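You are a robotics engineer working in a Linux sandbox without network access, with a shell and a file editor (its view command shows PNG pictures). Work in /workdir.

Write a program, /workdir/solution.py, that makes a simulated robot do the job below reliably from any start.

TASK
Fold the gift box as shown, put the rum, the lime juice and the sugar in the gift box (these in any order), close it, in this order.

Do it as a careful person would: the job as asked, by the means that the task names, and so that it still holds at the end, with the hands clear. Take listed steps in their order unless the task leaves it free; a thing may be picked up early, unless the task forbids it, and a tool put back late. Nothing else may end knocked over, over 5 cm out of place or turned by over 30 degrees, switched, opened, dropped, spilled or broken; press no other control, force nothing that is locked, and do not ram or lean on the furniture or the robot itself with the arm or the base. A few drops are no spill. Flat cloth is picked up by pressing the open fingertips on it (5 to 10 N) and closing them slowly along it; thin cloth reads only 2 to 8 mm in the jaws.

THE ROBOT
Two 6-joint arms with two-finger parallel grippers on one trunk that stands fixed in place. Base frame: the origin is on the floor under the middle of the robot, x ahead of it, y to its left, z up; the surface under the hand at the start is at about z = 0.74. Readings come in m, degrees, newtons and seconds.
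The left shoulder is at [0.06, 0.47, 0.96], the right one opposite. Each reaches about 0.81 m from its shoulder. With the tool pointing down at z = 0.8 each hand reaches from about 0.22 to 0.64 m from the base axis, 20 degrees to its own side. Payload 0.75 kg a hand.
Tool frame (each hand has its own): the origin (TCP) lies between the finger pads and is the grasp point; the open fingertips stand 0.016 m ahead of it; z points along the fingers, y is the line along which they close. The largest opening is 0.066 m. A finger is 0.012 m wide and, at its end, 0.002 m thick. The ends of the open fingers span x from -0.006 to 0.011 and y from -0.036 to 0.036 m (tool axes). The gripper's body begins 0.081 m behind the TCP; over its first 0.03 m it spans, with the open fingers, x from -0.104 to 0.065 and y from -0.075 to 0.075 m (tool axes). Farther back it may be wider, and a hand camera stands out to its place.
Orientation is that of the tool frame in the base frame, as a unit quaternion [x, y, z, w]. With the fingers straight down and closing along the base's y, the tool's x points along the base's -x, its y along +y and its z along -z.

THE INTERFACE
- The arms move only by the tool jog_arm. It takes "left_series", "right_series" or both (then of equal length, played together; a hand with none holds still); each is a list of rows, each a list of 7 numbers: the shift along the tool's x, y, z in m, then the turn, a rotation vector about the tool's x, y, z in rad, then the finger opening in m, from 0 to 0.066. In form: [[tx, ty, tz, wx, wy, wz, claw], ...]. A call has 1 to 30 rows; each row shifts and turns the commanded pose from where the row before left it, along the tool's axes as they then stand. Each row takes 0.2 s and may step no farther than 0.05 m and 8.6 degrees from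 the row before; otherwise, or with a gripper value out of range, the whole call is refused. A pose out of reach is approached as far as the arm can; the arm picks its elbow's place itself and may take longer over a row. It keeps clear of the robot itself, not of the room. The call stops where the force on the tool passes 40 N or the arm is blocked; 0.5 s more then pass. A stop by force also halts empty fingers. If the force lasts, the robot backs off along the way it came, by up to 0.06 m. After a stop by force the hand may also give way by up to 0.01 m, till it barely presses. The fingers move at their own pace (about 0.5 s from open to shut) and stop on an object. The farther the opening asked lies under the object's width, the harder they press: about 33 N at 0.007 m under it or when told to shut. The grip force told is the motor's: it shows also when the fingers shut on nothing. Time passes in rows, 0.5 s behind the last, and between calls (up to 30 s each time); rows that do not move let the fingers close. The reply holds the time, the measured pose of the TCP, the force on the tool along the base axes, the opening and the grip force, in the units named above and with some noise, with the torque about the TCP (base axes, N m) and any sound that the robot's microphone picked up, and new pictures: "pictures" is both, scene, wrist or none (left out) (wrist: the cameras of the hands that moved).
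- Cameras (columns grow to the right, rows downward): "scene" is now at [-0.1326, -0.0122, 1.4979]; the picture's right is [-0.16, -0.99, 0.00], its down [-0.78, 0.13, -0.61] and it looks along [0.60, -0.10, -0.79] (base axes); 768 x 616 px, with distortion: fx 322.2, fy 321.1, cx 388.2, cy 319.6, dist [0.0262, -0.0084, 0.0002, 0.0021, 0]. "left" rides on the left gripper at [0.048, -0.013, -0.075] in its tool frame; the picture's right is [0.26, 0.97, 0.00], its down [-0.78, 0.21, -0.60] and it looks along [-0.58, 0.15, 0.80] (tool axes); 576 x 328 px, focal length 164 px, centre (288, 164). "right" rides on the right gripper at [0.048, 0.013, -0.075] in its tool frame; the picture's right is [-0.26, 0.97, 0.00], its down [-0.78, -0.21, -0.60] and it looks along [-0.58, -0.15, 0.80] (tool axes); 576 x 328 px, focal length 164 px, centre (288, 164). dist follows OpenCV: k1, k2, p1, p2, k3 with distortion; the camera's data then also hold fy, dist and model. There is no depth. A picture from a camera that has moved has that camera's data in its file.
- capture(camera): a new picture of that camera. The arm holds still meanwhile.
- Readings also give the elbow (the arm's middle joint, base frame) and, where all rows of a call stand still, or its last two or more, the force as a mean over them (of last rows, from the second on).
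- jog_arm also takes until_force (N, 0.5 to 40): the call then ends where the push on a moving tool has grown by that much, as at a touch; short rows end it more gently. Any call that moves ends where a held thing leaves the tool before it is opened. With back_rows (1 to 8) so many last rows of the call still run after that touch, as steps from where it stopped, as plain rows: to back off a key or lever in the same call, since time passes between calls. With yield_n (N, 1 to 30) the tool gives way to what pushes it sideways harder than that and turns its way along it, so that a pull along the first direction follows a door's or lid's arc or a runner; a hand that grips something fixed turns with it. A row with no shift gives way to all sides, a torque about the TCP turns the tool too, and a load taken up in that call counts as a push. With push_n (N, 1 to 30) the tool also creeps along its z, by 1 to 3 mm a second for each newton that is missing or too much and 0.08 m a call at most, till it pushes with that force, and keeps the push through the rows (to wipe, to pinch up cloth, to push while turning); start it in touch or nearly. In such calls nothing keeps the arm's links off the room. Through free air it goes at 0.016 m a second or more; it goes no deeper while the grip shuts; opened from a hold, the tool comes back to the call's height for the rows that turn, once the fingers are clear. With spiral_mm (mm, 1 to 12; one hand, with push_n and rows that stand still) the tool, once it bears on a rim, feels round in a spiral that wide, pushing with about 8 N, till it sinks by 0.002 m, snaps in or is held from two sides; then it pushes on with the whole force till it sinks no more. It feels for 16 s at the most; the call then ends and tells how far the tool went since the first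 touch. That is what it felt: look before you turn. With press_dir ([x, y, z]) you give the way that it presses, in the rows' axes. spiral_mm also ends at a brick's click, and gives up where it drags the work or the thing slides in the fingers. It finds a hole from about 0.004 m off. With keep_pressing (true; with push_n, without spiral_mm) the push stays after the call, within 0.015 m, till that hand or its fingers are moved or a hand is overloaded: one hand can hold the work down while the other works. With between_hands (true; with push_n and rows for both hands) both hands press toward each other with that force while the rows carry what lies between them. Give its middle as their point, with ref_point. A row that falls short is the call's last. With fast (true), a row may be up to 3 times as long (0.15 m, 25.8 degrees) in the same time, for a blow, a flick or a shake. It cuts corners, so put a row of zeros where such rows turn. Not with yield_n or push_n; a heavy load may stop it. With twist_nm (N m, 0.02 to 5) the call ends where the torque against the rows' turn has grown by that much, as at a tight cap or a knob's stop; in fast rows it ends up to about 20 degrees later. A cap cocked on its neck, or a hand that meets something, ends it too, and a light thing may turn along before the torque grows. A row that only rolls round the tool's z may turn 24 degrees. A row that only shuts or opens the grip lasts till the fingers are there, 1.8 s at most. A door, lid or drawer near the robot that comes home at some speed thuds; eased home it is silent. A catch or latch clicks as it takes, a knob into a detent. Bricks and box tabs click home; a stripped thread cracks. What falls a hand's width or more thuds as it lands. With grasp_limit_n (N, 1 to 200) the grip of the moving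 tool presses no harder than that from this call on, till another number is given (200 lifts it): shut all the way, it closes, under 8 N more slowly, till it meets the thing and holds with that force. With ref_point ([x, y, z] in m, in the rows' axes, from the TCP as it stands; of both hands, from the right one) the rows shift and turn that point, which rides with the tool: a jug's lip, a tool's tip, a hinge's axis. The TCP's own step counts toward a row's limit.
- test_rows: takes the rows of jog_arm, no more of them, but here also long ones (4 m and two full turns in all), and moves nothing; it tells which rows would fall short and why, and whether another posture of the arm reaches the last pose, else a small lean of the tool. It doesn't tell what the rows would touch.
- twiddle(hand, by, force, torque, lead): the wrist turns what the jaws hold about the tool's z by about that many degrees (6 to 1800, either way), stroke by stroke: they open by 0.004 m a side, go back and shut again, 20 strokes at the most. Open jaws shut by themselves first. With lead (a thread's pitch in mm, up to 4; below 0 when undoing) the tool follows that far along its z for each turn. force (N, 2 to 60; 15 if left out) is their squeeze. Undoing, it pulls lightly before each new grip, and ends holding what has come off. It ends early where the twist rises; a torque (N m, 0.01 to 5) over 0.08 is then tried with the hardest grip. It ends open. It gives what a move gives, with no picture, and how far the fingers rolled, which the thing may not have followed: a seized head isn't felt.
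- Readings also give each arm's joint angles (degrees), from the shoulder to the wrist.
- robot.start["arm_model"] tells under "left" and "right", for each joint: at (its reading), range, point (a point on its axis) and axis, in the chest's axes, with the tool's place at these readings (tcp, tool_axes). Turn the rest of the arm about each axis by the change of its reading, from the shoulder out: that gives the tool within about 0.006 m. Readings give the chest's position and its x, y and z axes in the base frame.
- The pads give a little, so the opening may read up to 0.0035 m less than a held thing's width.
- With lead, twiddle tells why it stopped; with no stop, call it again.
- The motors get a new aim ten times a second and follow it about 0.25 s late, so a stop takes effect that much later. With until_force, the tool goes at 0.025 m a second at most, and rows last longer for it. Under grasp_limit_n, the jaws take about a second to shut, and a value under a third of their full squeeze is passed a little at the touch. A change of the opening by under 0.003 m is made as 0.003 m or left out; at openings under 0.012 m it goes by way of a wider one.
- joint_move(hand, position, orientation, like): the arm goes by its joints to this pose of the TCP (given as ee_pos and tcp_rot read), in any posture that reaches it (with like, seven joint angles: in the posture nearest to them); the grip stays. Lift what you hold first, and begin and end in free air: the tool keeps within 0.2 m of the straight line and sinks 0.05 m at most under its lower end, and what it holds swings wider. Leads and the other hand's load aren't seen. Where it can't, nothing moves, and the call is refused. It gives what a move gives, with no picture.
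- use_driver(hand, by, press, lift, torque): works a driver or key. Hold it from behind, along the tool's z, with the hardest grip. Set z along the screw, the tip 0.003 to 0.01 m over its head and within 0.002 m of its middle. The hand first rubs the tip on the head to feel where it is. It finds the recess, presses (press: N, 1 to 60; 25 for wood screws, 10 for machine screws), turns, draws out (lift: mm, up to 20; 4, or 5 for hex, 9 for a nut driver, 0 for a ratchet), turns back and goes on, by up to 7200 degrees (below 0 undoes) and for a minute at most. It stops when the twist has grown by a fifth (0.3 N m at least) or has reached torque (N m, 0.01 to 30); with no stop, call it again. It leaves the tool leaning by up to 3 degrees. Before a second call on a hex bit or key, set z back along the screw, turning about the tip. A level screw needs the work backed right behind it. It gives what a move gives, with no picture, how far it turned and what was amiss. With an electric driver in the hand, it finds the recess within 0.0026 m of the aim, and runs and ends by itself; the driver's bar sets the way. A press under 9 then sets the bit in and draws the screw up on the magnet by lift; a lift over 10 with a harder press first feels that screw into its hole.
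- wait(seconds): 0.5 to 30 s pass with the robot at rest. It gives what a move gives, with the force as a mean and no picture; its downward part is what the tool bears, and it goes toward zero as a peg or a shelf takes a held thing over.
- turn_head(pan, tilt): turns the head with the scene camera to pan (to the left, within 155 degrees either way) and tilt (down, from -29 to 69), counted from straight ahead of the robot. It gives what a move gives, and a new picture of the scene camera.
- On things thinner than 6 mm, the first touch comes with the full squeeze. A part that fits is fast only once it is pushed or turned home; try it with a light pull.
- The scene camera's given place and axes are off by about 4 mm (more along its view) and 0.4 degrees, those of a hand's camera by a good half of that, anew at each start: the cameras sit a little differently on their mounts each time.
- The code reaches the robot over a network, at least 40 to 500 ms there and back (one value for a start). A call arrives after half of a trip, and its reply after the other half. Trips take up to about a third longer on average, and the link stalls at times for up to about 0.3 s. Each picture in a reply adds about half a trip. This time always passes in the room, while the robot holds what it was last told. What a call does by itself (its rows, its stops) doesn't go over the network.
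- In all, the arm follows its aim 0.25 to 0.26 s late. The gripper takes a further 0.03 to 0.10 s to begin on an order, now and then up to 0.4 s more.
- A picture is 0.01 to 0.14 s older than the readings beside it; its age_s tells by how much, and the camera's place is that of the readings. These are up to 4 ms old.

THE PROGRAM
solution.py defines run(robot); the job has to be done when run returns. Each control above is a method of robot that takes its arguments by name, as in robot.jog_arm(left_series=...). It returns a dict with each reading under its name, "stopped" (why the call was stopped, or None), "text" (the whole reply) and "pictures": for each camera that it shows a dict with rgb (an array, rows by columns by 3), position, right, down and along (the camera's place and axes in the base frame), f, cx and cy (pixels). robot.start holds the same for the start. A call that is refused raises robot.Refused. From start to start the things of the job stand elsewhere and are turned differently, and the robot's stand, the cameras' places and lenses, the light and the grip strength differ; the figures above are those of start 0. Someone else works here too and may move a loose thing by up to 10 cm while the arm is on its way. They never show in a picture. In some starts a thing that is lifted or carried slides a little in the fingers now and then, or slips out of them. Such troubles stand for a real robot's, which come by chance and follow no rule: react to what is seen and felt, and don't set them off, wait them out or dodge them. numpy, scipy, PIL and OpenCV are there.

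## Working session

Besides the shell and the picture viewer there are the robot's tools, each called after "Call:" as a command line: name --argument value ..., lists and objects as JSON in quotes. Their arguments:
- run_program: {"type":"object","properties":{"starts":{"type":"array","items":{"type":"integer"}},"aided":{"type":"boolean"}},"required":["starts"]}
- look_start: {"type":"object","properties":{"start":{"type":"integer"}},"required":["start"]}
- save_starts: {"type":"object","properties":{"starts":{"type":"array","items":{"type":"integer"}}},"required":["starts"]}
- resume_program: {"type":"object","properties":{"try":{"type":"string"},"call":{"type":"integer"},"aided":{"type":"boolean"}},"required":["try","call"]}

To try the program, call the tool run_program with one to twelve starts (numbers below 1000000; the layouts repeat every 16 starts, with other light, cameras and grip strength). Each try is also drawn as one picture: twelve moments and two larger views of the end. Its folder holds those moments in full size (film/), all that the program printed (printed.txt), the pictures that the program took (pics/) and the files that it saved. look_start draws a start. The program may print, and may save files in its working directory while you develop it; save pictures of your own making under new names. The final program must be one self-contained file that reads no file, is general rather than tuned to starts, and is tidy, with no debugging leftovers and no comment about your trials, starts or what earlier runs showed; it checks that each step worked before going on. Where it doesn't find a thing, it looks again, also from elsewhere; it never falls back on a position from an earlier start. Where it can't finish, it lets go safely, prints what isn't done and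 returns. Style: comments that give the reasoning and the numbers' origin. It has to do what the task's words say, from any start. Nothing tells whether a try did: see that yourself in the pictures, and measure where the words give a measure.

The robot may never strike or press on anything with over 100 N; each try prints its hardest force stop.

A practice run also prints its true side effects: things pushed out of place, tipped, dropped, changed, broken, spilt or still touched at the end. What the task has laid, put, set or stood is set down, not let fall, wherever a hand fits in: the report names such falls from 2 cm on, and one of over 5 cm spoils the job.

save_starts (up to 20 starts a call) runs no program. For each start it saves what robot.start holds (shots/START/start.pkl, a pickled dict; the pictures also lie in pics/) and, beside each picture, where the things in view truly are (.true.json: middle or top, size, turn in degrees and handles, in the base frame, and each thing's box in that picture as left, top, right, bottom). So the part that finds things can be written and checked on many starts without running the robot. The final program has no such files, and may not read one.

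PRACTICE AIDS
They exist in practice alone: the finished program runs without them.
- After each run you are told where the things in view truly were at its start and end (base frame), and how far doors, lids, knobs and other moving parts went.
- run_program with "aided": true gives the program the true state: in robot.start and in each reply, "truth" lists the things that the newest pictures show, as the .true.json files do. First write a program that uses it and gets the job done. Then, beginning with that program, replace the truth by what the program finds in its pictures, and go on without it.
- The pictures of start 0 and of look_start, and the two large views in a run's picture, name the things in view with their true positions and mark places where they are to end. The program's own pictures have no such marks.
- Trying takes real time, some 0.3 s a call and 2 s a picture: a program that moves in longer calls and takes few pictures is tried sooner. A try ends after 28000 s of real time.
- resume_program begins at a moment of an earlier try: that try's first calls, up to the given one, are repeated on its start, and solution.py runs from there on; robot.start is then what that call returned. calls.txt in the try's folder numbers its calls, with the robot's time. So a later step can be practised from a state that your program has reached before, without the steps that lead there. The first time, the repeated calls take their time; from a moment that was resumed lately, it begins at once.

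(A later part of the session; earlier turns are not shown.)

```bash
cd /workdir; cat dev/motion.py; cat dev/main.py dev/mk.sh dev/final.sh dev/run.py dev/pick.py
```

```text
import re
from functools import partial
from itertools import product

import numpy as np
import cv2
from scipy.spatial.transform import Rotation

HANDS = ("left", "right")
TABLE = 0.74
TIP = 0.016
OPEN = 0.066


def turn(vec):
    """Rotation matrix of a rotation vector."""
    return cv2.Rodrigues(np.asarray(vec, float))[0]


def turn_between(a, b):
    """Rotation vector (outer axes) that takes orientation a to orientation b."""
    return Rotation.from_matrix(b @ a.T).as_rotvec()


def unit(v):
    v = np.asarray(v, float)
    return v / np.linalg.norm(v)


def frame(rot=np.eye(3), pos=(0, 0, 0)):
    m = np.eye(4)
    m[:3, :3], m[:3, 3] = rot, pos
    return m


def inverse(m):
    return frame(m[:3, :3].T, -m[:3, :3].T @ m[:3, 3])


def apply(m, points):
    return np.asarray(points, float) @ m[:3, :3].T + m[:3, 3]


def blend(a, b, s):
    return frame(turn(s * turn_between(a[:3, :3], b[:3, :3])) @ a[:3, :3], a[:3, 3] + s * (b[:3, 3] - a[:3, 3]))


def gap(a, b):
    return np.linalg.norm(a[:3, 3] - b[:3, 3]), np.degrees(np.linalg.norm(turn_between(a[:3, :3], b[:3, :3])))


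TO_TIP = frame(pos=(0, 0, TIP))
MOVING = [0, 1, 3, 4, 5, 6]
MAX_ROLL, SPARE_ROLL = np.radians([170, 22])
STIFFNESS = np.array([155.0, 155, 155, 80, 80, 80])


class Stop(Exception):
    """A step can't go on as planned."""


class Arm:
    """Kinematics of one arm; all poses are those of the point between the fingertips."""

    def __init__(self, name, start):
        self.name = name
        model, chest = start["arm_model"][name], np.array(start["chest position"])
        self.axes = np.array([unit(model["axis"][j]) for j in MOVING])
        self.points = np.array(model["point"])[MOVING] + chest
        self.q0 = np.radians(model["at"])[MOVING]
        self.limits = np.radians(model["range"])[MOVING]
        self.limits[5] += [-SPARE_ROLL, SPARE_ROLL]
        u, _, vt = np.linalg.svd(np.array(model["tool_axes"]).T)
        self.home = frame(u @ vt, np.array(model["tcp"]) + chest) @ TO_TIP
        self.error = np.zeros(6)
        self.friction = np.radians([[0, -0.4, 0, 0, -0.2, 0], [0.2, 1.15, 0.58, 0.25, 0.35, 0.25]]).T.copy()
        self.doubt = np.tile(np.diag(np.radians([0.5, 0.15]) ** 2), (6, 1, 1))
        self.read(start)
        self.resync()
        self.opening = float(np.clip(self.width, 0, OPEN))

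    def read(self, reply):
        n = self.name
        self.reading = frame(Rotation.from_quat(reply[n + "_tcp_rot"]).as_matrix(), reply[n + "_ee_pos"]) @ TO_TIP
        self.q = self.solve(self.reading, np.radians(reply[n + "_joint angles"])[MOVING])[0]
        self.width = reply[n + "_gripper_width"]
        self.force = np.array(reply[n + "_contact_force"])

    def resync(self):
        """The robot now commands the pose that it measures."""
        self.command, self.goal = self.reading.copy(), self.q.copy()
        self.slack, self.load, self.travel = np.zeros((3, 6))
        self.push = np.zeros(3)

    @property
    def pose(self):
        return self.forward(self.q + self.error)[0]

    @property
    def aim(self):
        return self.forward(self.goal + self.error)[0]

    def forward(self, q):
        rot, pos, axes, points = np.eye(3), np.zeros(3), [], []
        for axis, point, angle in zip(self.axes, self.points, q - self.q0):
            axes.append(rot @ axis)
            points.append(rot @ point + pos)
            step = turn(axis * angle)
            pos = pos + rot @ (point - step @ point)
            rot = rot @ step
        pose, axes, points = frame(rot, pos) @ self.home, np.array(axes), np.array(points)
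        return pose, np.vstack([np.cross(axes, pose[:3, 3] - points).T, axes.T]), points

    def solve(self, pose, q, rounds=40):
        for _ in range(rounds):
            now, jac, _ = self.forward(q)
            miss = np.r_[pose[:3, 3] - now[:3, 3], cv2.Rodrigues(pose[:3, :3] @ now[:3, :3].T)[0].ravel()]
            if np.abs(miss).max() < 2e-5:
                break
            step = np.linalg.solve(jac.T @ jac + 1e-5 * np.eye(6), jac.T @ miss)
            q = np.clip(q + step * min(1, 0.3 / np.abs(step).max()), *self.limits.T)
        return q, np.abs(miss).max()

    def posture(self, pose):
        """True joint angles for a pose, with the elbow up and the wrist bent down; None if out of reach."""
        for roll in (0, 2, -2):
            q, miss = self.solve(pose, np.array([0.7, 0.5, 1.7, 0, 0.9, roll]))
            if miss < 1e-3 and q[4] > 0 and abs(q[3]) < 2.3:
                return q
        return None

    def follow(self, poses, q):
        """True joint angles along these poses, going on from q."""
        path = []
        for pose in poses:
            q, miss = self.solve(pose, q)
            if miss > 2e-3:
                raise Stop(f"the {self.name} hand can't reach {pose[:3, 3].round(3)}")
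            path.append(q)
        return path

    def lead(self, path, forces):
        """Commands that make the joints follow this path and the tips push with these forces."""
        commands = []
        for q, force in zip(path, forces):
            q = np.r_[q[:5], np.clip(q[5], -MAX_ROLL, MAX_ROLL)]
            step, load = q - self.error - self.goal, self.forward(q)[1][:3].T @ force / STIFFNESS
            self.slack = np.clip(self.slack + 12 * step + 3 * (load - self.load), -self.friction[:, 1], self.friction[:, 1])
            self.travel = np.where(step * self.travel >= 0, self.travel, 0) + step
            self.goal, self.load, self.push = q - self.error, load, force
            commands.append(self.forward(self.goal + self.friction[:, 0] + self.slack + load)[0])
        return commands

    def learn(self, moved):
        """After a move through free air, what each joint lags is its friction plus its unbalanced weight."""
        lag = self.solve(self.command, self.q)[0] - self.q
        for j in range(6):
            self.doubt[j] += np.diag(np.radians([0.3, 0.03]) ** 2) * min(1.0, moved / 0.15)
            if abs(self.travel[j]) < np.radians(1.0) or (j in (3, 5) and abs(self.q[4]) < 0.25):
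                continue
            seen = np.array([1.0, np.sign(self.travel[j])])
            gain = self.doubt[j] @ seen / (seen @ self.doubt[j] @ seen + np.radians(0.13) ** 2)
            self.friction[j] += gain * (lag[j] - seen @ self.friction[j])
            self.doubt[j] -= np.outer(gain, seen @ self.doubt[j])
        self.friction[:, 1] = np.maximum(self.friction[:, 1], np.radians(0.05))

    def rows(self, commands, gradually=False):
        rows, last = [], self.command @ inverse(TO_TIP)
        first = np.clip(self.width, 0, OPEN) if gradually else self.opening
        for command, opening in zip(commands, np.linspace(first, self.opening, len(commands) + 1)[1:]):
            now = command @ inverse(TO_TIP)
            step = inverse(last) @ now
            rows.append([*map(float, step[:3, 3]), *map(float, Rotation.from_matrix(step[:3, :3]).as_rotvec()), float(opening)])
            last = now
        return rows


def sample(start, waypoints, step, step_deg=6.0):
    poses = []
    for end in waypoints:
        dist, angle = gap(start, end)
        n = max(1, int(np.ceil(max(dist / step, angle / step_deg) - 1e-6)))
        poses += [blend(start, end, (i + 1) / n) for i in range(n)]
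        start = end
    return poses


class Body:
    def __init__(self, robot):
        self.robot = robot
        self.arms = {h: Arm(h, robot.start) for h in HANDS}
        self.clicks, self.carrying, self.last = 0, None, "left"

    def take(self, reply):
        self.clicks += str(reply.get("heard", "")).count("click")
        for arm in self.arms.values():
            arm.read(reply)
        if reply["stopped"]:
            for arm in self.arms.values():
                arm.resync()
            raise Stop(reply["stopped"])

    def play(self, hand, commands, gradually=False, **options):
        arm, other = self.arms[hand], self.arms[HANDS[hand == "left"]]
        state, pinning, self.last = (arm.goal, arm.slack, arm.load, arm.push), other.push, hand
        while commands:
            commands = sample(arm.command, commands, 0.04, 8.0)
            rows, arm.command = arm.rows(commands[:30], gradually), commands[:30][-1]
            try:
                self.take(self.robot.jog_arm(**{hand + "_series": rows}, **options))
                commands = commands[30:]
            except Stop as stop:
                # Board that springs out from between the fingers ends a call as a dropped thing does.
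                if self.carrying or "left the tool" not in str(stop):
                    raise
                row = re.search(r"row (\d+)", str(stop))
                commands = commands[min(int(row[1]) if row else 1, len(commands) - 1):] if len(commands) > 1 else []
                if pinning.any():
                    self.press(other.name, pinning, 2)
                arm.goal, arm.slack, arm.load, arm.push = state

    def move(self, hand, waypoints, step=0.02, opening=None, push=None, **options):
        """Along straight lines; push is a force (base axes) or a function of the pose that gives one."""
        arm = self.arms[hand]
        poses = sample(arm.aim, waypoints, step)
        moved = gap(arm.aim, poses[-1])[0]
        if opening is not None:
            arm.opening = float(opening)
        forces = [np.zeros(3) if push is None else push(p) if callable(push) else np.array(push, float) for p in poses]
        self.play(hand, arm.lead(arm.follow(poses, arm.goal + arm.error), forces), **options)
        if push is None:
            arm.learn(moved)

    def trace(self, hand, poses, forces, **options):
        """One row a pose, each with the force (base axes) that the tips are to exert there."""
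        arm = self.arms[hand]
        self.play(hand, arm.lead(arm.follow(poses, arm.goal + arm.error), forces), **options)

    def together(self, **paths):
        """Both hands at once; each path is that hand's poses (30 at most) and the forces to exert there."""
        series, self.last = {}, "left"
        for hand, (poses, forces) in paths.items():
            arm = self.arms[hand]
            commands = arm.lead(arm.follow(poses, arm.goal + arm.error), forces)
            series[hand + "_series"], arm.command = arm.rows(commands), commands[-1]
        self.take(self.robot.jog_arm(**series))

    def swing(self, hand, pose, opening=None):
        """Through free air by the joints, which can't run into the wrist's singular pose or a joint's end."""
        arm = self.arms[hand]
        start, end = arm.goal + arm.error, arm.posture(pose)
        if end is None:
            raise Stop(f"the {hand} hand can't reach {pose[:3, 3].round(3)}")
        moved = gap(arm.aim, pose)[0]
        n = int(max(moved / 0.025, np.abs(end - start).max() / 0.1)) + 2
        if opening is not None:
            arm.opening = float(opening)
        ease = np.sin(np.linspace(0, np.pi / 2, n + 1)[1:])
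        self.play(hand, arm.lead([start + s * (end - start) for s in ease], np.zeros((n, 3))))
        arm.learn(moved)

    def anchor(self, hand):
        """Rows are relative, and one that falls short shifts all later ones; a joint move names the pose outright."""
        arm, like = self.arms[hand], np.zeros(7)
        pose, before, like[MOVING] = arm.command @ inverse(TO_TIP), arm.q, np.degrees(arm.q)
        try:
            self.take(self.robot.joint_move(hand=hand, position=pose[:3, 3].tolist(), like=like.tolist(),
                                            orientation=Rotation.from_matrix(pose[:3, :3]).as_quat().tolist()))
        except self.robot.Refused:
            return
        arm.friction[:, 0] -= arm.q - before

    def press(self, hand, force, rows=4, **options):
        """Lean on what the tips touch with this force (base axes), without dragging it."""
        arm = self.arms[hand]
        arm.goal, arm.load = arm.q.copy(), np.zeros(6)
        goal = arm.lead([arm.q + arm.error], [np.array(force, float)])[0]
        self.play(hand, [blend(arm.command, goal, (i + 1) / rows) for i in range(rows)], **options)

    def grip(self, hand, opening, rows=3, **options):
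        arm = self.arms[hand]
        arm.opening = float(opening)
        self.play(hand, [arm.command] * rows, **options)


def run(robot):
    job = Job(robot)
    steps = job.steps()
    for i, (name, action) in enumerate(steps):
        if not job.do(name, action):
            print("Not done:", ", ".join(name for name, _ in steps[i:]))
            return
    print("The box is folded, filled and closed.")
# usage: mk.sh until [checkpoint rundir-prefix ...]
cd /workdir; cat dev/motion.py dev/vision.py dev/items.py dev/job.py dev/dbg.py dev/run.py > solution.py
python3 - "$@" <<'PY'
import sys,glob,base64,zlib,pickle,ast
blob=[]
for r in sys.argv[3:]:
  for f in sorted(glob.glob('/workdir/runs/%s/ck_%s.pkl'%(r,sys.argv[2]))):
    raw=open(f,'rb').read(); blob.append(base64.b64encode(zlib.compress(raw)).decode()); print(f.split('/')[3],'call',pickle.loads(raw)['n'])
open('/workdir/solution.py','a').write('\nUNTIL=%s\nBLOB=%r\n'%(sys.argv[1],blob)); ast.parse(open('/workdir/solution.py').read())
PY
python3 -c "import runpy; runpy.run_path(\"/workdir/solution.py\")" && python3 -m pyflakes solution.py 2>/dev/null | grep -i undefined
cd /workdir; cat dev/motion.py dev/vision.py dev/items.py dev/job.py dev/main.py | grep -v -E '^\s*(log|snap|note)\(' > solution.py
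python3 -c "import runpy; runpy.run_path('/workdir/solution.py')" && python3 -m pyflakes solution.py; grep -n -E '\b(log|snap|note)\(' solution.py | grep -v np.log; wc solution.py
for n in ('pinch','sweep','tuck_ear','pinch_ear','pick','set_down','slide'): watch(Job,n)
def run(robot):
    drive(robot,UNTIL,BLOB if robot.start['time']>5 else None)
import sys,glob,re
from PIL import Image,ImageDraw
# usage: pick.py cols run:call run:call ...   (call numbers as in calls.txt; run:all for every picture)
cols=int(sys.argv[1]); ims=[]
def table(r):
    d=glob.glob('/workdir/runs/%s*'%r.split('/')[0])[int(r.split('/')[1]) if '/' in r else 0]; pics=sorted(glob.glob(d+'/pics/*.png'),key=lambda f:int(f.split('/')[-1].split('_')[0]))
    calls=[int(re.match(r'\s*(\d+)',l).group(1)) for l in open(d+'/calls.txt') if re.match(r'\s*\d+',l) and ('capture' in l or 'turn_head' in l)]
    n=min(len(pics),len(calls)); return dict(zip(calls[-n:],pics[-n:]))
for a in sys.argv[2:]:
    r,i=a.split(':'); t=table(r)
    for c in (t if i=='all' else map(int,i.split(','))):
        f=t[c]; im=Image.open(f).convert('RGB')
        im=im.crop((150,170,620,438)).resize((576,328),Image.LANCZOS) if 'scene' in f else im.rotate(180)
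        ImageDraw.Draw(im).text((3,3),'%s:%d'%(r,c),fill=(255,0,0),font_size=16); ims.append(im)
W=Image.new('RGB',(576*cols,328*((len(ims)+cols-1)//cols)))
for k,im in enumerate(ims): W.paste(im,(576*(k%cols),328*(k//cols)))
W.save('/tmp/a.png')
```

```bash
cd /workdir; cat dev/dbg.py; ls runs | tail -30; ls runs/102_start48 runs/102_start48/pics | head -60; ls start0 start0/pics
```

```text
import pickle,sys,traceback
np.set_printoptions(precision=1,suppress=True,linewidth=200)
SHORT={'front wall':'FW','wall top':'WT','inner wall':'IW','left front ear':'fFE','right front ear':'nFE','left back ear':'fBE','right back ear':'nBE','lid flap':'FL','left side':'fS','right side':'nS','left lid wing':'fW','right lid wing':'nW','lid':'LID','back wall':'BW'}
MINE={'FW':'front wall','WT':'wall top','IW':'inner wall','fFE':'far front ear','nFE':'near front ear','fBE':'far back ear','nBE':'near back ear','FL':'flap','fS':'far side','nS':'near side','fW':'far wing','nW':'near wing','LID':'lid','BW':'back wall'}
SAID={}; _print=print; LOG=[]; JOB=[]
def log(*a):
    with open('log.txt','a') as f: _print(*[round(float(x),1) if isinstance(x,(float,np.floating)) else x for x in a],file=f)
def print(*a): _print(*[str(x)[:110] for x in a]); log('!!',*a)
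class Spy:
    """counts calls, keeps the newest truth"""
    def __init__(s,robot,n=0): s._r=robot; s.start=robot.start; s.Refused=robot.Refused; s.n=n; s.T={}; s.fresh={}; s.time=0; s.note(robot.start)
    def note(s,reply):
        t=reply.get('truth') or []; s.time=reply.get('time',s.time)
        if isinstance(t,dict): t=t['things']
        if reply.get('pictures'):
            s.fresh={x['name']:x for x in t}
            if 'gift box back wall' not in s.fresh and 'gift box lid' in s.fresh and 'gift box' in s.fresh:
                p=apply(inverse(true_box(s.fresh)),s.fresh['gift box lid']['pivot'])*1000
                s.fresh['gift box back wall']={'now':float(np.degrees(np.arctan2(p[2]-1.5,-96.7-p[1])))}
            s.T.update(s.fresh)
    def __getattr__(s,k):
        f=getattr(s._r,k)
        def call(**kw):
            s.n+=1; r=f(**kw); s.note(r)
            if r.get('heard'): log('      SOUND',s.n,r['heard'])
            if r.get('stopped'): log('      STOP',s.n,r['stopped'][:90])
            for key in r:
                if 'out of reach' in key or 'short' in key: log('      REACH',s.n,key[:80],str(r[key])[:150])
            return r
        return call
def true_box(T):
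    b=T['gift box']; a=np.radians((b['yaw']+360)%360-180)
    return frame(turn([0,0,a]),[b['centre'][0],b['centre'][1],TABLE])
def state(T):
    now={s:round(T['gift box '+n]['now']) for n,s in SHORT.items() if 'gift box '+n in T}
    for n in ('gift box','rum','lime juice','sugar'):
        if n in T: b=T[n]; now[n.split()[-1] if n=='gift box' else n.split()[0]]='(%d %d %d y%d t%d)'%(*[round(1000*c) for c in b['centre']],(b['yaw']+(360 if n=='gift box' else 180))%360-180,b['tilt'])
    new={k:v for k,v in now.items() if (SAID.get(k)!=v if isinstance(v,str) else abs(SAID.get(k,0)-v)>1)}; SAID.update(new); return ' '.join('%s%s'%kv for kv in new.items())
def truth_angles(T): return {MINE[s]:T['gift box '+n]['now'] for n,s in SHORT.items() if 'gift box '+n in T}
def wrong(eye,T):
    t=truth_angles(T); return ' '.join('%s %.0f/%.0f'%(s,eye.angles[n],t[n]) for s,n in MINE.items() if n in t and abs(eye.angles[n]-t[n])>(2.5 if s[1]=='S' else 5))
def snap(tag='',cam='scene'):
    r=JOB[0].robot
    if not r.T: log(tag,'#%d t%d'%(r.n,r.time)); return
    r.capture(camera=cam); log(tag,'#%d t%d'%(r.n,r.time),state(r.fresh))
def note(eye,last,shown): eye.last,eye.shown=last,shown
def overlay(view,poses):
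    im=view.rgb.clip(0,255).astype(np.uint8).copy()
    n,pl,px,nr=silhouette(view,poses); o=find_edges(view,px,nr,3) if len(px) else []
    for p,k in zip(px,o): cv2.circle(im,tuple((p+.5).astype(int)),1,(0,0,255) if abs(k)<1.2 else (255,0,0),-1)
    return im
def checkpoint(i,job):
    def dump(o): return {k:v for k,v in o.__dict__.items() if k not in ('body','eye','arms','robot','shown','things')}
    pickle.dump(dict(i=i,n=job.robot.n,T=job.robot.T,things={k.name:v for k,v in job.things.items()},job=dump(job),eye=dump(job.eye),body=dump(job.body),arms={h:dump(a) for h,a in job.arms.items()}),open('ck_%s.pkl'%i,'wb'))
def restore(robot,blob):
    import base64,zlib
    ds=[pickle.loads(zlib.decompress(base64.b64decode(b))) for b in blob]
    d=min(ds,key=lambda d:sum(np.linalg.norm((d['arms'][h]['reading']@inverse(TO_TIP))[:3,3]-robot.start[h+'_ee_pos']) for h in HANDS)); r=Spy(robot,d['n']); r.T={**d['T'],**r.T}
    def make(c,v): o=c.__new__(c); o.__dict__.update(v); return o
    body=make(Body,d['body']); body.arms={h:make(Arm,v) for h,v in d['arms'].items()}; body.robot=r
    eye=make(Tracker,d['eye']); eye.body=body; job=make(Job,d['job']); job.body=body; job.eye=eye; job.arms=body.arms; job.robot=r
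    job.things={it:d['things'][it.name] for it in ITEMS if it.name in d['things']}
    for k,v in FRESH.items(): job.__dict__.setdefault(k,v)
    return job,d['i']
FRESH={'states':[{}]}
TRIES=5
_look=Tracker.look
LOOKS=[]
def spy_look(self,name,view=None,tries=1,options=({},)):
    view=view or self.capture(name); r=self.body.robot
    rec=dict(pos=view.pose[:3,3],mean=view.rgb.mean(),n=r.n,name=name,state=self.state.copy(),cov=self.cov.copy(),angles=dict(self.angles),unsure=dict(self.unsure),options=options,tries=tries,T=dict(r.fresh),arms={h:(a.q.copy(),a.reading.copy(),a.width) for h,a in self.body.arms.items()})
    ok=_look(self,name,view,tries,options); LOOKS.append(rec)
    e=''
    if 'gift box' in r.fresh: d=inverse(true_box(r.fresh))@self.box; e='err %s %.1f'%(d[:2,3]*1000,np.degrees(yaw_of(d)))
    log('      look #%d'%r.n,*self.last,e,'|',state(r.fresh),'| est/true',wrong(self,r.fresh))
    return ok
Tracker.look=spy_look
def watch(cls,name,cam='scene'):
    f=getattr(cls,name)
    def g(self,*a,**k):
        out=f(self,*a,**k); snap('   after %s %s'%(name,' '.join(getattr(x,'name',str(x)) for x in a if isinstance(x,(int,str,Item)))),cam); return out
    setattr(cls,name,g)
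_refine=Item.refine
def spy_refine(self,view,camera,pose):
    s,p=_refine(self,view,camera,pose)
    if s>0.4: log('      item',self.name,'%.2f'%s,p[:2,3]*1000,np.degrees(yaw_of(p)))
    return s,p
Item.refine=spy_refine
_holds=Bench.holds
def spy_holds(self,hand,a,b):
    log('      width',hand,self.arms[hand].width*1000); return _holds(self,hand,a,b)
Bench.holds=spy_holds
_withdraw=Bench.withdraw
def spy_withdraw(self):
    snap('   FAILED')
    for h in HANDS:
        if self.arms[h].pose[2,3]<TABLE+0.2: snap('   FAILED '+h,h)
    _withdraw(self)
Bench.withdraw=spy_withdraw
def drive(robot,until=99,blob=None,skip=()):
    job,i0=restore(robot,blob) if blob else (Job(Spy(robot)),0); JOB.append(job)
    try:
        for i,(name,action) in enumerate(job.steps()):
            if i<i0 or i>until or i in skip: continue
            log('==',i,name); ok=job.do(name,action,TRIES); snap('   end'); checkpoint(i+1,job)
            if not ok: print('GAVE UP',i,name); break
    finally:
        pickle.dump(LOOKS,open('looks.pkl','wb'))
    return job
095_start11
095_start13
095_start14
095_start15
095_start2
095_start24
095_start26
095_start5
096_start0
096_start11
096_start13
096_start24
097_start35
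097_start36
097_start38
097_start39
097_start40
097_start41
097_start42
097_start44
097_start45
097_start48
098_start36
099_start100
099_start101
099_start103
099_start106
100_start48
101_start48
102_start48
runs/102_start48:
calls.txt
ck_12.pkl
film
film.png
log.txt
looks.pkl
pics
printed.txt
solution.py

runs/102_start48/pics:
493_scene.json
493_scene.png
495_right.json
495_right.png
500_scene.json
500_scene.png
505_right.json
505_right.png
507_right.json
507_right.png
509_right.json
509_right.png
511_right.json
511_right.png
513_right.json
513_right.png
515_right.json
515_right.png
517_right.json
517_right.png
521_right.json
521_right.png
526_right.json
526_right.png
527_scene.json
527_scene.png
528_left.json
528_left.png
529_right.json
529_right.png
539_scene.json
539_scene.png
start0:
pics

start0/pics:
000_left.json
000_left.png
000_right.json
000_right.png
000_scene.json
000_scene.png
```

```bash
cd /workdir; diff dev/job_v099.py dev/job.py | head -330
```

```text
500,505c500,503
<     def under_lid(self, length, angle):
<         return self.behind(np.array([0, -149.6, 1.5]) + radial(-V, angle, length, 3) - 25 * radial(-V, max(angle, 65), 1), 42)
< 
<     def lift_lid(self, length, upto):
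<         """Tips the box and lifts the lid's end with the right fingers; gives the tipping and the left hand's level pose."""
<         body, hand = self.body, "right"
---
>     def raise_back_wall(self):
>         """The left hand tips the box so that the right fingertips get under the back wall, and lowers it as they push."""
>         body, self.states = self.body, [{"back wall": wall} for wall in (40, 20, 0)]
>         self.park("right")
507,525c505,532
<         held, start = self.arms["left"].aim, self.eye.angles["lid"] - 3
<         first = lambda: frame(pos=self.force(-0.03 * V)) @ self.tipped(8) @ self.under_lid(length, start)
<         self.rise(hand, 110)
<         body.swing(hand, lifted(first(), 70), 0)
<         self.look(hand)
<         tipped = self.tipped(8)
<         body.move("left", [tipped @ held], 0.02)
<         body.move(hand, [first(), tipped @ self.under_lid(length, start)], 0.01)
<         body.move(hand, [tipped @ self.under_lid(length, a) for a in np.arange(start, upto + 1, 2.5)])
<         return tipped, held
< 
<     def raise_lid(self):
<         body, self.states = self.body, [{"lid": angle} for angle in (5, 30, 54)]
<         tipped, held = self.lift_lid(227, 120)
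<         self.robot.wait(seconds=10)
<         body.move("right", [tipped @ self.under_lid(227, a) for a in np.arange(120, 35, -5)])
<         body.move("right", [frame(pos=self.force([0, -0.05, 0.02])) @ self.arms["right"].aim])
<         body.move("left", [held] * 3)
<         self.eye.expect(3, {"back wall": 0, "flap": 0})
---
>         held, start = self.arms["left"].aim, max(self.eye.angles["back wall"] - 8, 0)
>         tilt = lambda wall: np.interp(wall, [0, 92], [42, 8])
> 
>         def pose(wall, off=0):
>             tip = np.array([0, -96.7, 1.5]) + radial(-V, wall, 42, 2 + off)
>             return self.tipped(tilt(wall)) @ self.behind(tip, np.interp(wall, [0, 92], [120, 50]))
> 
>         def swing_wall(angles, force):
>             push = [self.force(radial(-V, a + tilt(a) + 90, force * (0.2 + a / 115))) for a in angles]
>             body.together(left=([self.tipped(tilt(a)) @ held for a in angles], [-f for f in push]), right=([pose(a) for a in angles], push))
> 
>         clear = lambda wall: frame(pos=self.force(-0.28 * V)) @ pose(wall, 30)
>         body.swing("right", clear(start), 0)
>         self.look("right")
>         body.move("left", [self.tipped(t) @ held for t in np.linspace(0, tilt(start), 12)[1:]], 0.01)
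>         snap('      tipped')
>         body.move("right", [pose(start, 30)])
>         snap('      in')
>         body.move("right", [pose(start)], 0.006)
>         snap('      touch')
>         swing_wall(np.linspace(start, 92, 30), 5)
>         snap('      up'); log('        ', self.arms["right"].pose[:3, 3] * 1000 - pose(92)[:3, 3] * 1000, self.arms["right"].force, self.arms["left"].force)
>         self.robot.wait(seconds=20)
>         swing_wall(np.linspace(92, 30, 14), 0)
>         body.move("right", [pose(30, 30), clear(30)])
>         body.move("left", [self.tipped(t) @ held for t in np.linspace(tilt(30), 0, 10)[1:]] + [held], 0.01)
>         self.park("right")
>         self.eye.expect(6, {"lid": self.eye.angles["lid"]})
527c534,539
<         need(self.eye.angles["lid"] > 35, "the lid doesn't stay up")
---
>         need(self.eye.angles["back wall"] > 27, "the back wall doesn't stay up")
> 
>     def look_at_lid(self, options=({},)):
>         self.eye.expect(4, {crease: self.eye.angles[crease] for crease in ("back wall", "lid")})
>         self.eye.loosen(0.004, 0.04)
>         self.look("right", options)
532a545
>         self.states = [{wing: a} for a in (0, 35, 74, 96)]
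535,536c548
<         self.eye.expect(4, {"lid": self.eye.angles["lid"]})
<         self.look(hand, [{wing: a} for a in (0, 35, 74)] if self.attempt else [{}])
---
>         self.look_at_lid(self.states if self.attempt else [{}])
538,547c550,587
<         body.move(hand, [pose(start)], 0.012)
<         body.grip(hand, 0, 4, grasp_limit_n=200)
<         need(self.holds(hand, 0.8, 6), "the fingers missed the wing")
<         self.eye.expect(6, {wing: 74})
<         body.move(hand, [pose(a) for a in np.arange(start, 141, 5)])
<         self.robot.wait(seconds=2)
<         need(self.holds(hand, 0.8, 6), "the wing slipped from the fingers")
<         body.move(hand, [pose(a) for a in np.arange(140, 70, -6)])
<         body.grip(hand, 0.03, 2)
<         body.move(hand, [pose(70, 90)], 0.015)
---
>         if start < 62:
>             body.move(hand, [pose(start)], 0.012)
>             body.grip(hand, 0, 4, grasp_limit_n=200)
>             need(self.holds(hand, 0.8, 6), "the fingers missed the wing")
>             self.eye.expect(6, {wing: 74})
>             body.move(hand, [pose(a) for a in np.arange(start, 141, 5)])
>             self.robot.wait(seconds=2)
>             snap('      bent')
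>             need(self.holds(hand, 0.8, 6), "the wing slipped from the fingers")
>             body.move(hand, [pose(a) for a in np.arange(140, 70, -6)])
>             body.grip(hand, 0.03, 2)
>             body.move(hand, [pose(70, 90)], 0.015)
>         self.squeeze_wing(su)
>         self.look_at_lid([{wing: 74}, {wing: 96}])
>         need(self.eye.angles[wing] > 87, "the wing doesn't stay upright")
> 
>     def squeeze_wing(self, su):
>         """Presses a wing nearly flat, with one finger on its edge and the other behind the lid."""
>         body = self.body
> 
>         def pose(inside, behind, slant, opening, back=0):
>             """The lower finger is this far inside the crease and behind the lid; the upper one is slanted outward."""
>             rot = spin(V, su * slant) @ np.c_[-U, UP, V]
>             lower = np.array([su * (87.2 - inside), -287 - back, -behind])
>             return self.on("lid", lower + opening / 2 * rot[:, 1] - 2.5 * rot[:, 0], rot, {})
> 
>         way = (2, 10, 0, 66), (24, 10, 39, 66), (35, 10, 39, 66), (34, 7.5, 28, 55), (33, 4.5, 16, 41), (32, 0.5, 2, 26), (32, 0, 0, 14)
>         body.move("right", [pose(-25, 10, 0, 66, 100)], opening=OPEN)
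>         self.look_at_lid()
>         body.move("right", [pose(-25, 10, 0, 66), pose(*way[0])], 0.01, grasp_limit_n=14)
>         snap('      around', "right")
>         for place in way[1:]:
>             body.move("right", [pose(*place)] * 3, 0.003, opening=place[3] / 1000, gradually=True)
>             snap('      squeeze %s' % (place,), "right"); log('        ', self.arms["right"].width * 1000)
>         self.robot.wait(seconds=3)
>         for place in way[-2], (22, 10, 8, 66):
>             body.move("right", [pose(*place)] * 3, 0.004, opening=place[3] / 1000, gradually=True)
>         body.move("right", [pose(-25, 10, 0, 66), pose(-25, 10, 0, 66, 100)], 0.012)
551,552c591,594
<         pose = lambda lid, flap, back=0: self.on("flap", [0, -358 - back, 1.5], np.c_[-U, UP, V], {"lid": lid, "flap": flap})
<         now = lambda: np.array([self.eye.angles["lid"], self.eye.angles["flap"]])
---
>         creases = "back wall", "lid", "flap"
>         pose = lambda angles, back=0: self.on("flap", [0, -358 - back, 1.5], np.c_[-U, UP, V], dict(zip(creases, angles)))
>         now = lambda: np.array([self.eye.angles[crease] for crease in creases])
>         self.states = [dict(zip(creases, angles)) for angles in ((36, -5, 0), (30, -12, 45), (30, -12, 80))]
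554,557c596,598
<         body.swing(hand, pose(*now(), 55), 0.05)
<         self.eye.expect(4, {"lid": self.eye.angles["lid"]})
<         self.look(hand)
<         body.move(hand, [pose(*now())], 0.012)
---
>         body.swing(hand, pose(now(), 55), 0.05)
>         self.look_at_lid()
>         body.move(hand, [pose(now())], 0.012)
560c601
<         stations = [now(), (30, 50), (2, 110), (2, 85)]
---
>         stations = [now(), (30, -15, 60), (27, -33, 116), (27, -33, 93)]
562c603,604
<             body.move(hand, [pose(*step) for step in np.linspace(a, b, int(np.abs(np.subtract(a, b)).max() / 3) + 2)[1:]])
---
>             body.move(hand, [pose(step) for step in np.linspace(a, b, int(np.abs(np.subtract(a, b)).max() / 3) + 2)[1:]])
>             snap('      station')
566,570c608,613
<         swept = lambda angle, opening: self.at(np.array([0, -332.6, 1.5]) + radial(-V, angle, 33, 1.5) + opening / 2 * rot[:, 1], rot)
<         body.move(hand, [swept(88, 3)], 0.004)
<         body.move(hand, [swept(92, 66)], 0.011, opening=OPEN)
<         angles = np.arange(92, 143, 3)
<         body.trace(hand, [swept(a, 66) for a in angles], [self.force(radial(-V, a + 90, 1.2 + a / 40)) for a in angles])
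---
>         swept = lambda angle, opening, give: self.at(np.array([0, give - 325.5, 1.5]) + radial(-V, angle, 33, 1.5) + opening / 2 * rot[:, 1], rot)
>         body.move(hand, [swept(88, 3, 0)], 0.004)
>         body.move(hand, [swept(92, 66, 2)], 0.011, opening=OPEN)
>         snap('      opened')
>         angles = np.arange(92, 135, 3)
>         body.trace(hand, [swept(a, 66, 4) for a in angles], [self.force(radial(-V, a + 90, 1.2 + a / 40)) for a in angles])
572,606c615,618
<         body.move(hand, [swept(a, 66) for a in np.arange(140, 79, -8)])
<         self.rise(hand, 120)
<         self.eye.expect(4, {"lid": 7, "back wall": -1, "flap": 82})
< 
<     def crease_wing(self, su):
<         """Folds a standing wing nearly flat on the lid, while the left hand pins the lid."""
<         wing = SIDE[su] + " wing"
<         if not (self.holds("left", -1, 1) and self.where("left")[2] < 15):
<             self.park("right")
<             self.release("left", 25)
<             self.hold("left", 0, -162, 0, 35)
<         self.eye.expect(2, {"lid": 1, "back wall": -1})
<         self.sweep("right", (su * 87.2, -270), 45.2, min(self.eye.angles[wing], 65), 160, 10, -su * 12, 3)
<         self.look("right", [{wing: 74}, {wing: 94}])
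<         need(self.eye.angles[wing] > 85, "the wing doesn't stay upright")
< 
<     def at_back_wall(self, angle, shift=np.zeros(3)):
<         tip = np.array([0, -96.7, 1.5]) + radial(-V, angle, 52.9, 3) - np.interp(angle, [45, 90], [24, 14]) * radial(-V, max(angle, 62), 1)
<         return self.behind(tip + shift)
< 
<     def raise_back_wall(self):
<         body, hand = self.body, "right"
<         self.states = [{"back wall": wall, "lid": lid} for wall, lid in ((48, 36), (5, 40), (25, 36), (0, 5))]
<         self.park(hand)
<         if not self.attempt:
<             self.eye.expect(4, {"lid": 5})
<         tipped, held = self.lift_lid(183, 92)
<         body.move(hand, [tipped @ self.behind([0, v, z], 50) for v, z in ((-148, 140), (-152, 40))], 0.012)
<         body.move(hand, [tipped @ self.at_back_wall(0, s * V) for s in (-22, 2)], 0.006)
<         angles = np.arange(0, 93, 2.5)
<         body.trace(hand, [tipped @ self.at_back_wall(a) for a in angles],
<                    [self.force(radial(-V, a + 90, 1 + a / 30) + np.interp(a, [30, 70], [3, 0]) * V) for a in angles])
<         self.robot.wait(seconds=20)
<         body.move(hand, [tipped @ self.at_back_wall(a) for a in np.arange(90, 19, -6)] + [tipped @ self.behind([0, -260, 40])])
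<         body.move("left", [held] * 3)
---
>         snap('      swept')
>         body.move(hand, [swept(a, 66, 4) for a in np.arange(132, 71, -8)])
>         body.move(hand, [frame(pos=self.force([0, -0.03, 0.02])) @ self.arms[hand].aim], 0.008)
>         self.rise(hand, 150)
607a620,642
>         self.look("scene", self.states[1:])
>         need(self.eye.angles["flap"] > 68, "the flap doesn't stay up")
> 
>     def crease_lid(self):
>         """Bends the lid on its crease, so that it stands steeply and keeps off the table's things when the box is turned."""
>         body, self.states = self.body, [{"back wall": 32, "lid": lid} for lid in (25, 5, -12)]
>         self.take_front()
>         wall, slope = self.eye.angles["back wall"], self.eye.angles["back wall"] + self.eye.angles["lid"]
> 
>         def pose(angle, off=0):
>             hinge = np.array([0, -96.7, 1.5]) + radial(-V, np.interp(angle, [slope, 112], [wall, 45]), 52.9)
>             return self.behind(hinge + radial(-V, angle, 183, 3 + off) - 25 * radial(-V, max(angle, 65), 1), 42)
> 
>         first = frame(pos=self.force(-0.03 * V)) @ pose(slope - 3)
>         body.swing("right", lifted(first, 70), 0)
>         self.look_at_lid()
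>         body.move("right", [first, pose(slope - 3)], 0.01)
>         body.move("right", [pose(a) for a in np.arange(slope, 113, 2.5)])
>         snap('      bent')
>         self.robot.wait(seconds=10)
>         body.move("right", [pose(a) for a in np.arange(112, 40, -5)])
>         body.move("right", [frame(pos=self.force([0, -0.05, 0.02])) @ self.arms["right"].aim])
>         self.park("right")
609c644
<         need(self.eye.angles["back wall"] + self.eye.angles["lid"] > 65, "the back wall doesn't stay up")
---
>         need(self.eye.angles["lid"] > 10, "the lid doesn't stay up")
870c905
<                 ("raise the lid", self.raise_lid),
---
>                 ("raise the back wall", self.raise_back_wall),
872,874c907,908
<                 ("fold the flap", self.fold_flap),
<                 *((f"crease the {SIDE[su]} wing", partial(self.crease_wing, su)) for su in SIDE),
<                 ("raise the back wall", self.raise_back_wall), ("turn the box", self.turn_box),
---
>                 ("fold the flap", self.fold_flap), ("crease the lid", self.crease_lid),
>                 ("raise the back wall again", self.raise_back_wall), ("turn the box", self.turn_box),
```

```bash
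cd /workdir; python3 dev/pick.py 3 102_start48:451,453,455,457,459,461,465,470,471; ls shots 2>/dev/null | head -3; ls *.png 2>/dev/null
```

```text
0
1
10
```

View /tmp/a.png

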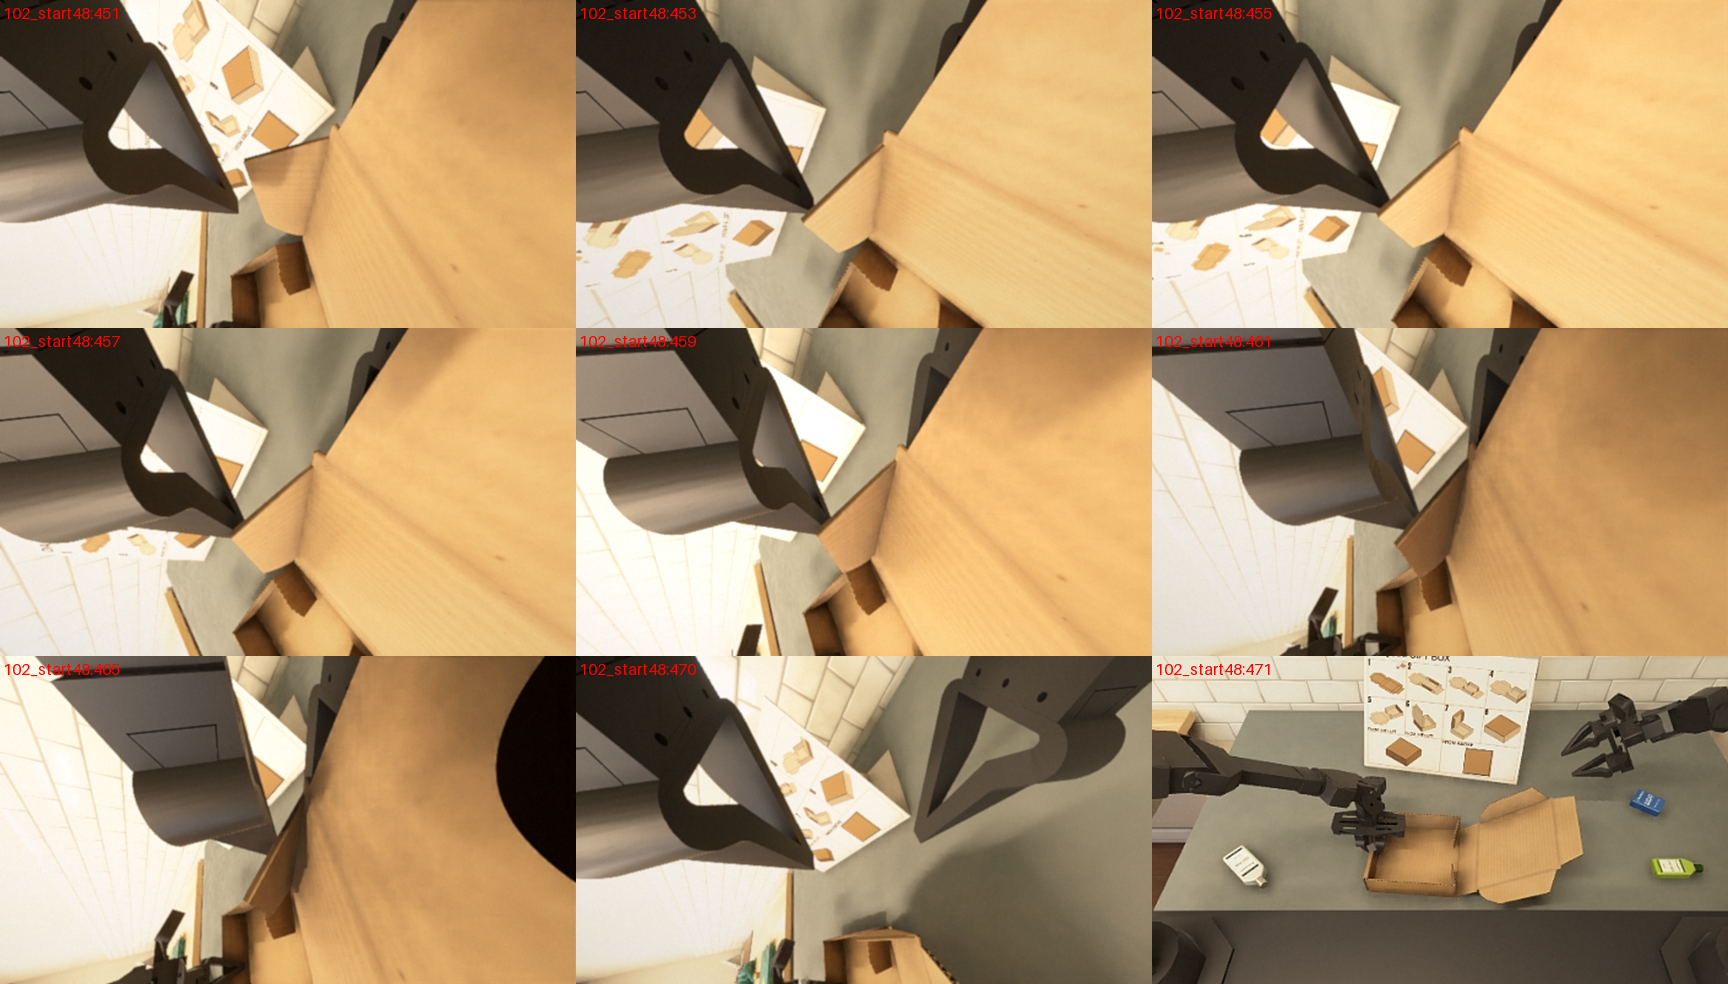

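View /workdir/start0/pics/000_scene.png

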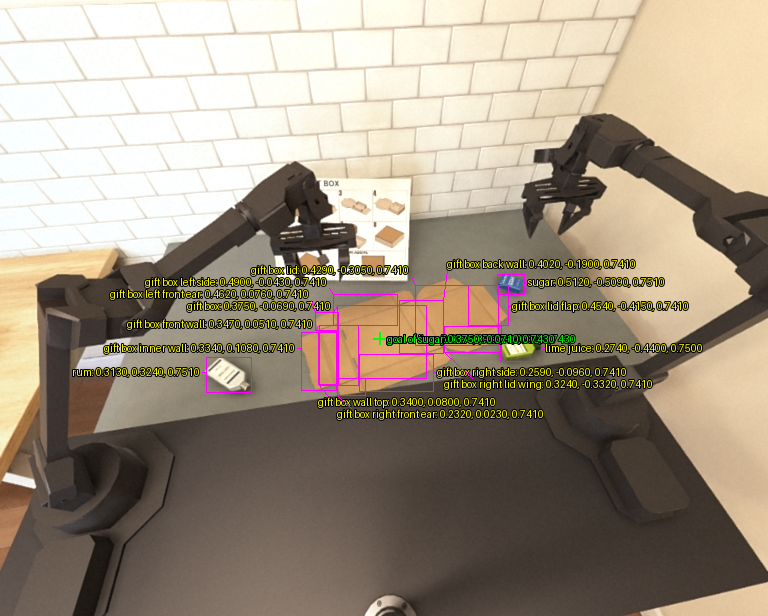

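```bash
cd /workdir; sed -n 1,75p dev/vision.py | cut -c1-200; grep -A75 '== 10 raise the lid' runs/097_start48/log.txt | cut -c1-170 | grep -v width
```

```text
BOARD = 0.003


def mirrored(outline):
    return outline + [(-u, v) for u, v in reversed(outline)]


def blank_panels():
    """name: (parent, point of the crease, axis about which it folds up, outline), in mm."""
    panels = {
        "floor": (None, (0, 0), (1, 0), mirrored([(91.5, -96.7), (91.5, 96.7)])),
        "front wall": ("floor", (0, 96.7), (1, 0), mirrored([(91.5, 96.7), (91.5, 149.6)])),
        "wall top": ("front wall", (0, 149.6), (1, 0), mirrored([(89.5, 149.6), (89.3, 156.4)])),
        "inner wall": ("wall top", (0, 156.4), (1, 0), mirrored([(89.3, 156.4), (87, 208.4)])),
        "back wall": ("floor", (0, -96.7), (-1, 0), mirrored([(91.5, -149.6), (91.5, -96.7)])),
        "lid": ("back wall", (0, -149.6), (-1, 0), mirrored([(87.2, -332.6), (87.2, -149.6)])),
        "flap": ("lid", (0, -332.6), (-1, 0), mirrored([(71.5, -376.6), (85.5, -332.6)])),
    }
    side = [(91.5, -93.1), (144.7, -93.1), (144.7, 93.1), (91.5, 93.1)]
    ear = [(93, 93.1), (143.5, 93.1), (143.5, 135), (135, 151.5), (93, 151.5)]
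    wing = [(87.2, -330), (132.4, -312), (132.4, -207), (122, -186), (107, -167), (87.2, -154)]
    tab = [(32, 208.4), (65, 208.4), (62, 211.5), (35, 211.5)]
    for name, s in (("far", 1), ("near", -1)):
        panels[name + " side"] = ("floor", (s * 91.5, 0), (0, -s), [(s * u, v) for u, v in side])
        panels[name + " front ear"] = (name + " side", (0, 93.1), (1, 0), [(s * u, v) for u, v in ear])
        panels[name + " back ear"] = (name + " side", (0, -93.1), (-1, 0), [(s * u, -v) for u, v in ear])
        panels[name + " tab"] = ("inner wall", (0, 208.4), (1, 0), [(s * u, v) for u, v in tab])
        panels[name + " wing"] = ("lid", (s * 87.2, 0), (0, -s), [(s * u, v) for u, v in wing])
    return panels


class Panel:
    """A convex piece of board, in the coordinates of the flat blank."""

    def __init__(self, parent, crease, axis, outline):
        self.parent = parent
        self.crease = np.array([crease[0] / 1000, crease[1] / 1000, BOARD / 2])
        self.axis = np.array([*axis, 0.0])
        corners = np.c_[np.array(outline) / 1000, np.zeros(len(outline))]
        self.corners = np.vstack([corners, corners + [0, 0, BOARD]])
        normals, offsets, rim = [[0, 0, 1], [0, 0, -1]], [BOARD, 0], []
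        for a, b in zip(corners, np.roll(corners, -1, 0)):
            out = unit(np.cross(b - a, [0, 0, 1]))
            out *= np.sign(out @ (a - corners.mean(0)))
            normals.append(out)
            offsets.append(out @ a)
            n = max(1, round(np.linalg.norm(b - a) / 0.005))
            for s in (np.arange(n) + 0.5) / n:
                rim += [[a + s * (b - a) + [0, 0, z], unit(b - a), out, [0, 0, up]] for z, up in ((0, -1), (BOARD, 1))]
        self.normals, self.offsets = np.array(normals, float), np.array(offsets)
        self.rim = np.array(rim, float)

    def hit(self, origin, rays):
        """Distance along each ray to the panel; inf where it misses."""
        rate = rays @ self.normals.T
        at = (self.offsets - self.normals @ origin) / np.where(np.abs(rate) < 1e-9, 1e-9, rate)
        enter, leave = np.where(rate < 0, at, 0).max(1), np.where(rate >= 0, at, np.inf).min(1)
        return np.where(enter < leave, enter, np.inf)


PANELS = {name: Panel(*spec) for name, spec in blank_panels().items()}


def folded(pose, angles):
    """Pose of each panel, for the floor's pose and the creases' angles (degrees)."""
    poses = {"floor": pose}
    for name, panel in PANELS.items():
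        if panel.parent:
            rot = turn(panel.axis * np.radians(angles.get(name, 0.0)))
            poses[name] = poses[panel.parent] @ frame(rot, panel.crease - rot @ panel.crease)
    return poses


== 10 raise the lid
      look #419 right 136 148 2.1 True err [-0.4 -1.6] 0.2 | box(360 71 743 y-1 t0) | est/true 
   after lift_lid 227 120 #424 t851 WT79 IW102 FL2 LID112 BW41 box(363 75 757 y0 t7)
      look #429 scene 342 366 0.5 True err [ 0.8 -0.1] -0.6 | LID57 BW-1 box(360 70 742 y0 t0) | est/true 
   end #430 t869 
== 11 fold the far wing
      look #432 right 224 243 0.5 True err [0.7 0.5] -0.7 | box(360 69 742 y0 t0) | est/true 
   end #440 t894 FL-1 fW75 box(360 68 742 y0 t0)
== 12 fold the near wing
      look #442 right 353 377 1.1 True err [ 0.9 -0.1] -0.5 |  | est/true 
   end #450 t920 nW75 LID55
== 13 fold the flap
      look #452 right 164 199 0.5 True err [0.1 0.6] -0.7 |  | est/true 
   end #464 t953 FL82 LID5 box(360 69 742 y-1 t0)
== 14 crease the far wing
      look #475 right 85 92 1.7 True err [-0.3 -0.2] -0.5 | LID1 box(361 68 742 y-1 t0) | est/true 
      swept #480 t988 fW166 box(360 68 742 y-1 t0)
        lag -2.8 [  21.8 -265.7   14.2] [6.6 1.7 6.5]
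   after sweep right 65 160 10 -12 3 #484 t996 fW98
      look #485 right 97 107 0.6 True err [0.1 0.3] -0.0 |  | est/true fW 93/98
   end #486 t996 
== 15 crease the near wing
      look #489 right 48 60 0.7 True err [-0.3  1.5] 0.3 |  | est/true fW 93/98
      swept #494 t1014 nW162
        lag -2.3 [ -22.3 -264.1   14.6] [-7.7 -3.6  5.8]
   after sweep right 65 160 10 12 3 #498 t1022 nW96
      look #499 right 70 75 1.3 True err [ 0.4 -3.1] 0.1 |  | est/true 
   end #500 t1022 
== 16 raise the back wall
      look #506 left 54 60 1.3 True err [-0.2  0.5] 0.1 | box(359 70 742 y-1 t0) | est/true 
      look #511 right 153 161 0.7 True err [0.3 0.5] -0.3 | LID4 BW1 box(361 71 742 y0 t0) | est/true 
   after lift_lid 183 92 #516 t1058 LID85 BW6 box(362 75 758 y0 t7)
      look #527 scene 369 410 0.6 True err [1.  0.6] -0.4 | LID36 BW48 box(361 71 743 y0 t0) | est/true 
   end #528 t1106 box(361 70 743 y0 t0)
== 17 turn the box
      look #535 scene 386 423 0.3 True err [-0.6 -0.2] 0.1 | WT77 box(359 -18 741 y90 t0) | est/true 
   end #536 t1127 
== 18 put in the sugar
      item sugar 0.87 [ 510. -510.] 142.0
      item sugar 0.84 [ 514. -510.] 142.0
      item sugar 0.79 [ 515. -509.] 142.0
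   after pick right sugar 66 #546 t1141 sugar(512 -508 751 y-36 t0)
      look #551 right 106 125 1.0 True err [-0.9  0.5] 0.4 | sugar(412 -27 820 y92 t1) | est/true 
   after set_down right sugar #559 t1171 BW46 box(359 -20 741 y90 t0) sugar(410 -26 754 y93 t0)
      look #561 right 77 86 1.0 True err [-0.4  0.6] -0.5 |  | est/true 
      item sugar 0.76 [412.4 -25.8] -85.5
      placed [ -5. -54.   3.] [33. 91.  3.]
   end #563 t1177 
== 19 put in the lime juice
      item lime juice 0.83 [ 315. -519.] 179.5
      item lime juice 0.74 [ 319. -519.] 179.5
      item lime juice 0.75 [ 319. -519.] 179.5
   after pick right lime juice 66 #576 t1203 lime(318 -516 750 y-180 t0)
      look #580 right 63 77 0.7 True err [0.3 0.7] -0.9 | lime(333 -66 812 y-102 t2) | est/true 
   after set_down right lime juice #586 t1226 lime(333 -64 753 y-102 t0)
      look #588 right 86 108 0.9 True err [-0.1  0.4] -0.3 |  | est/true 
      item lime juice 0.69 [334.4 -65. ] -100.8
```

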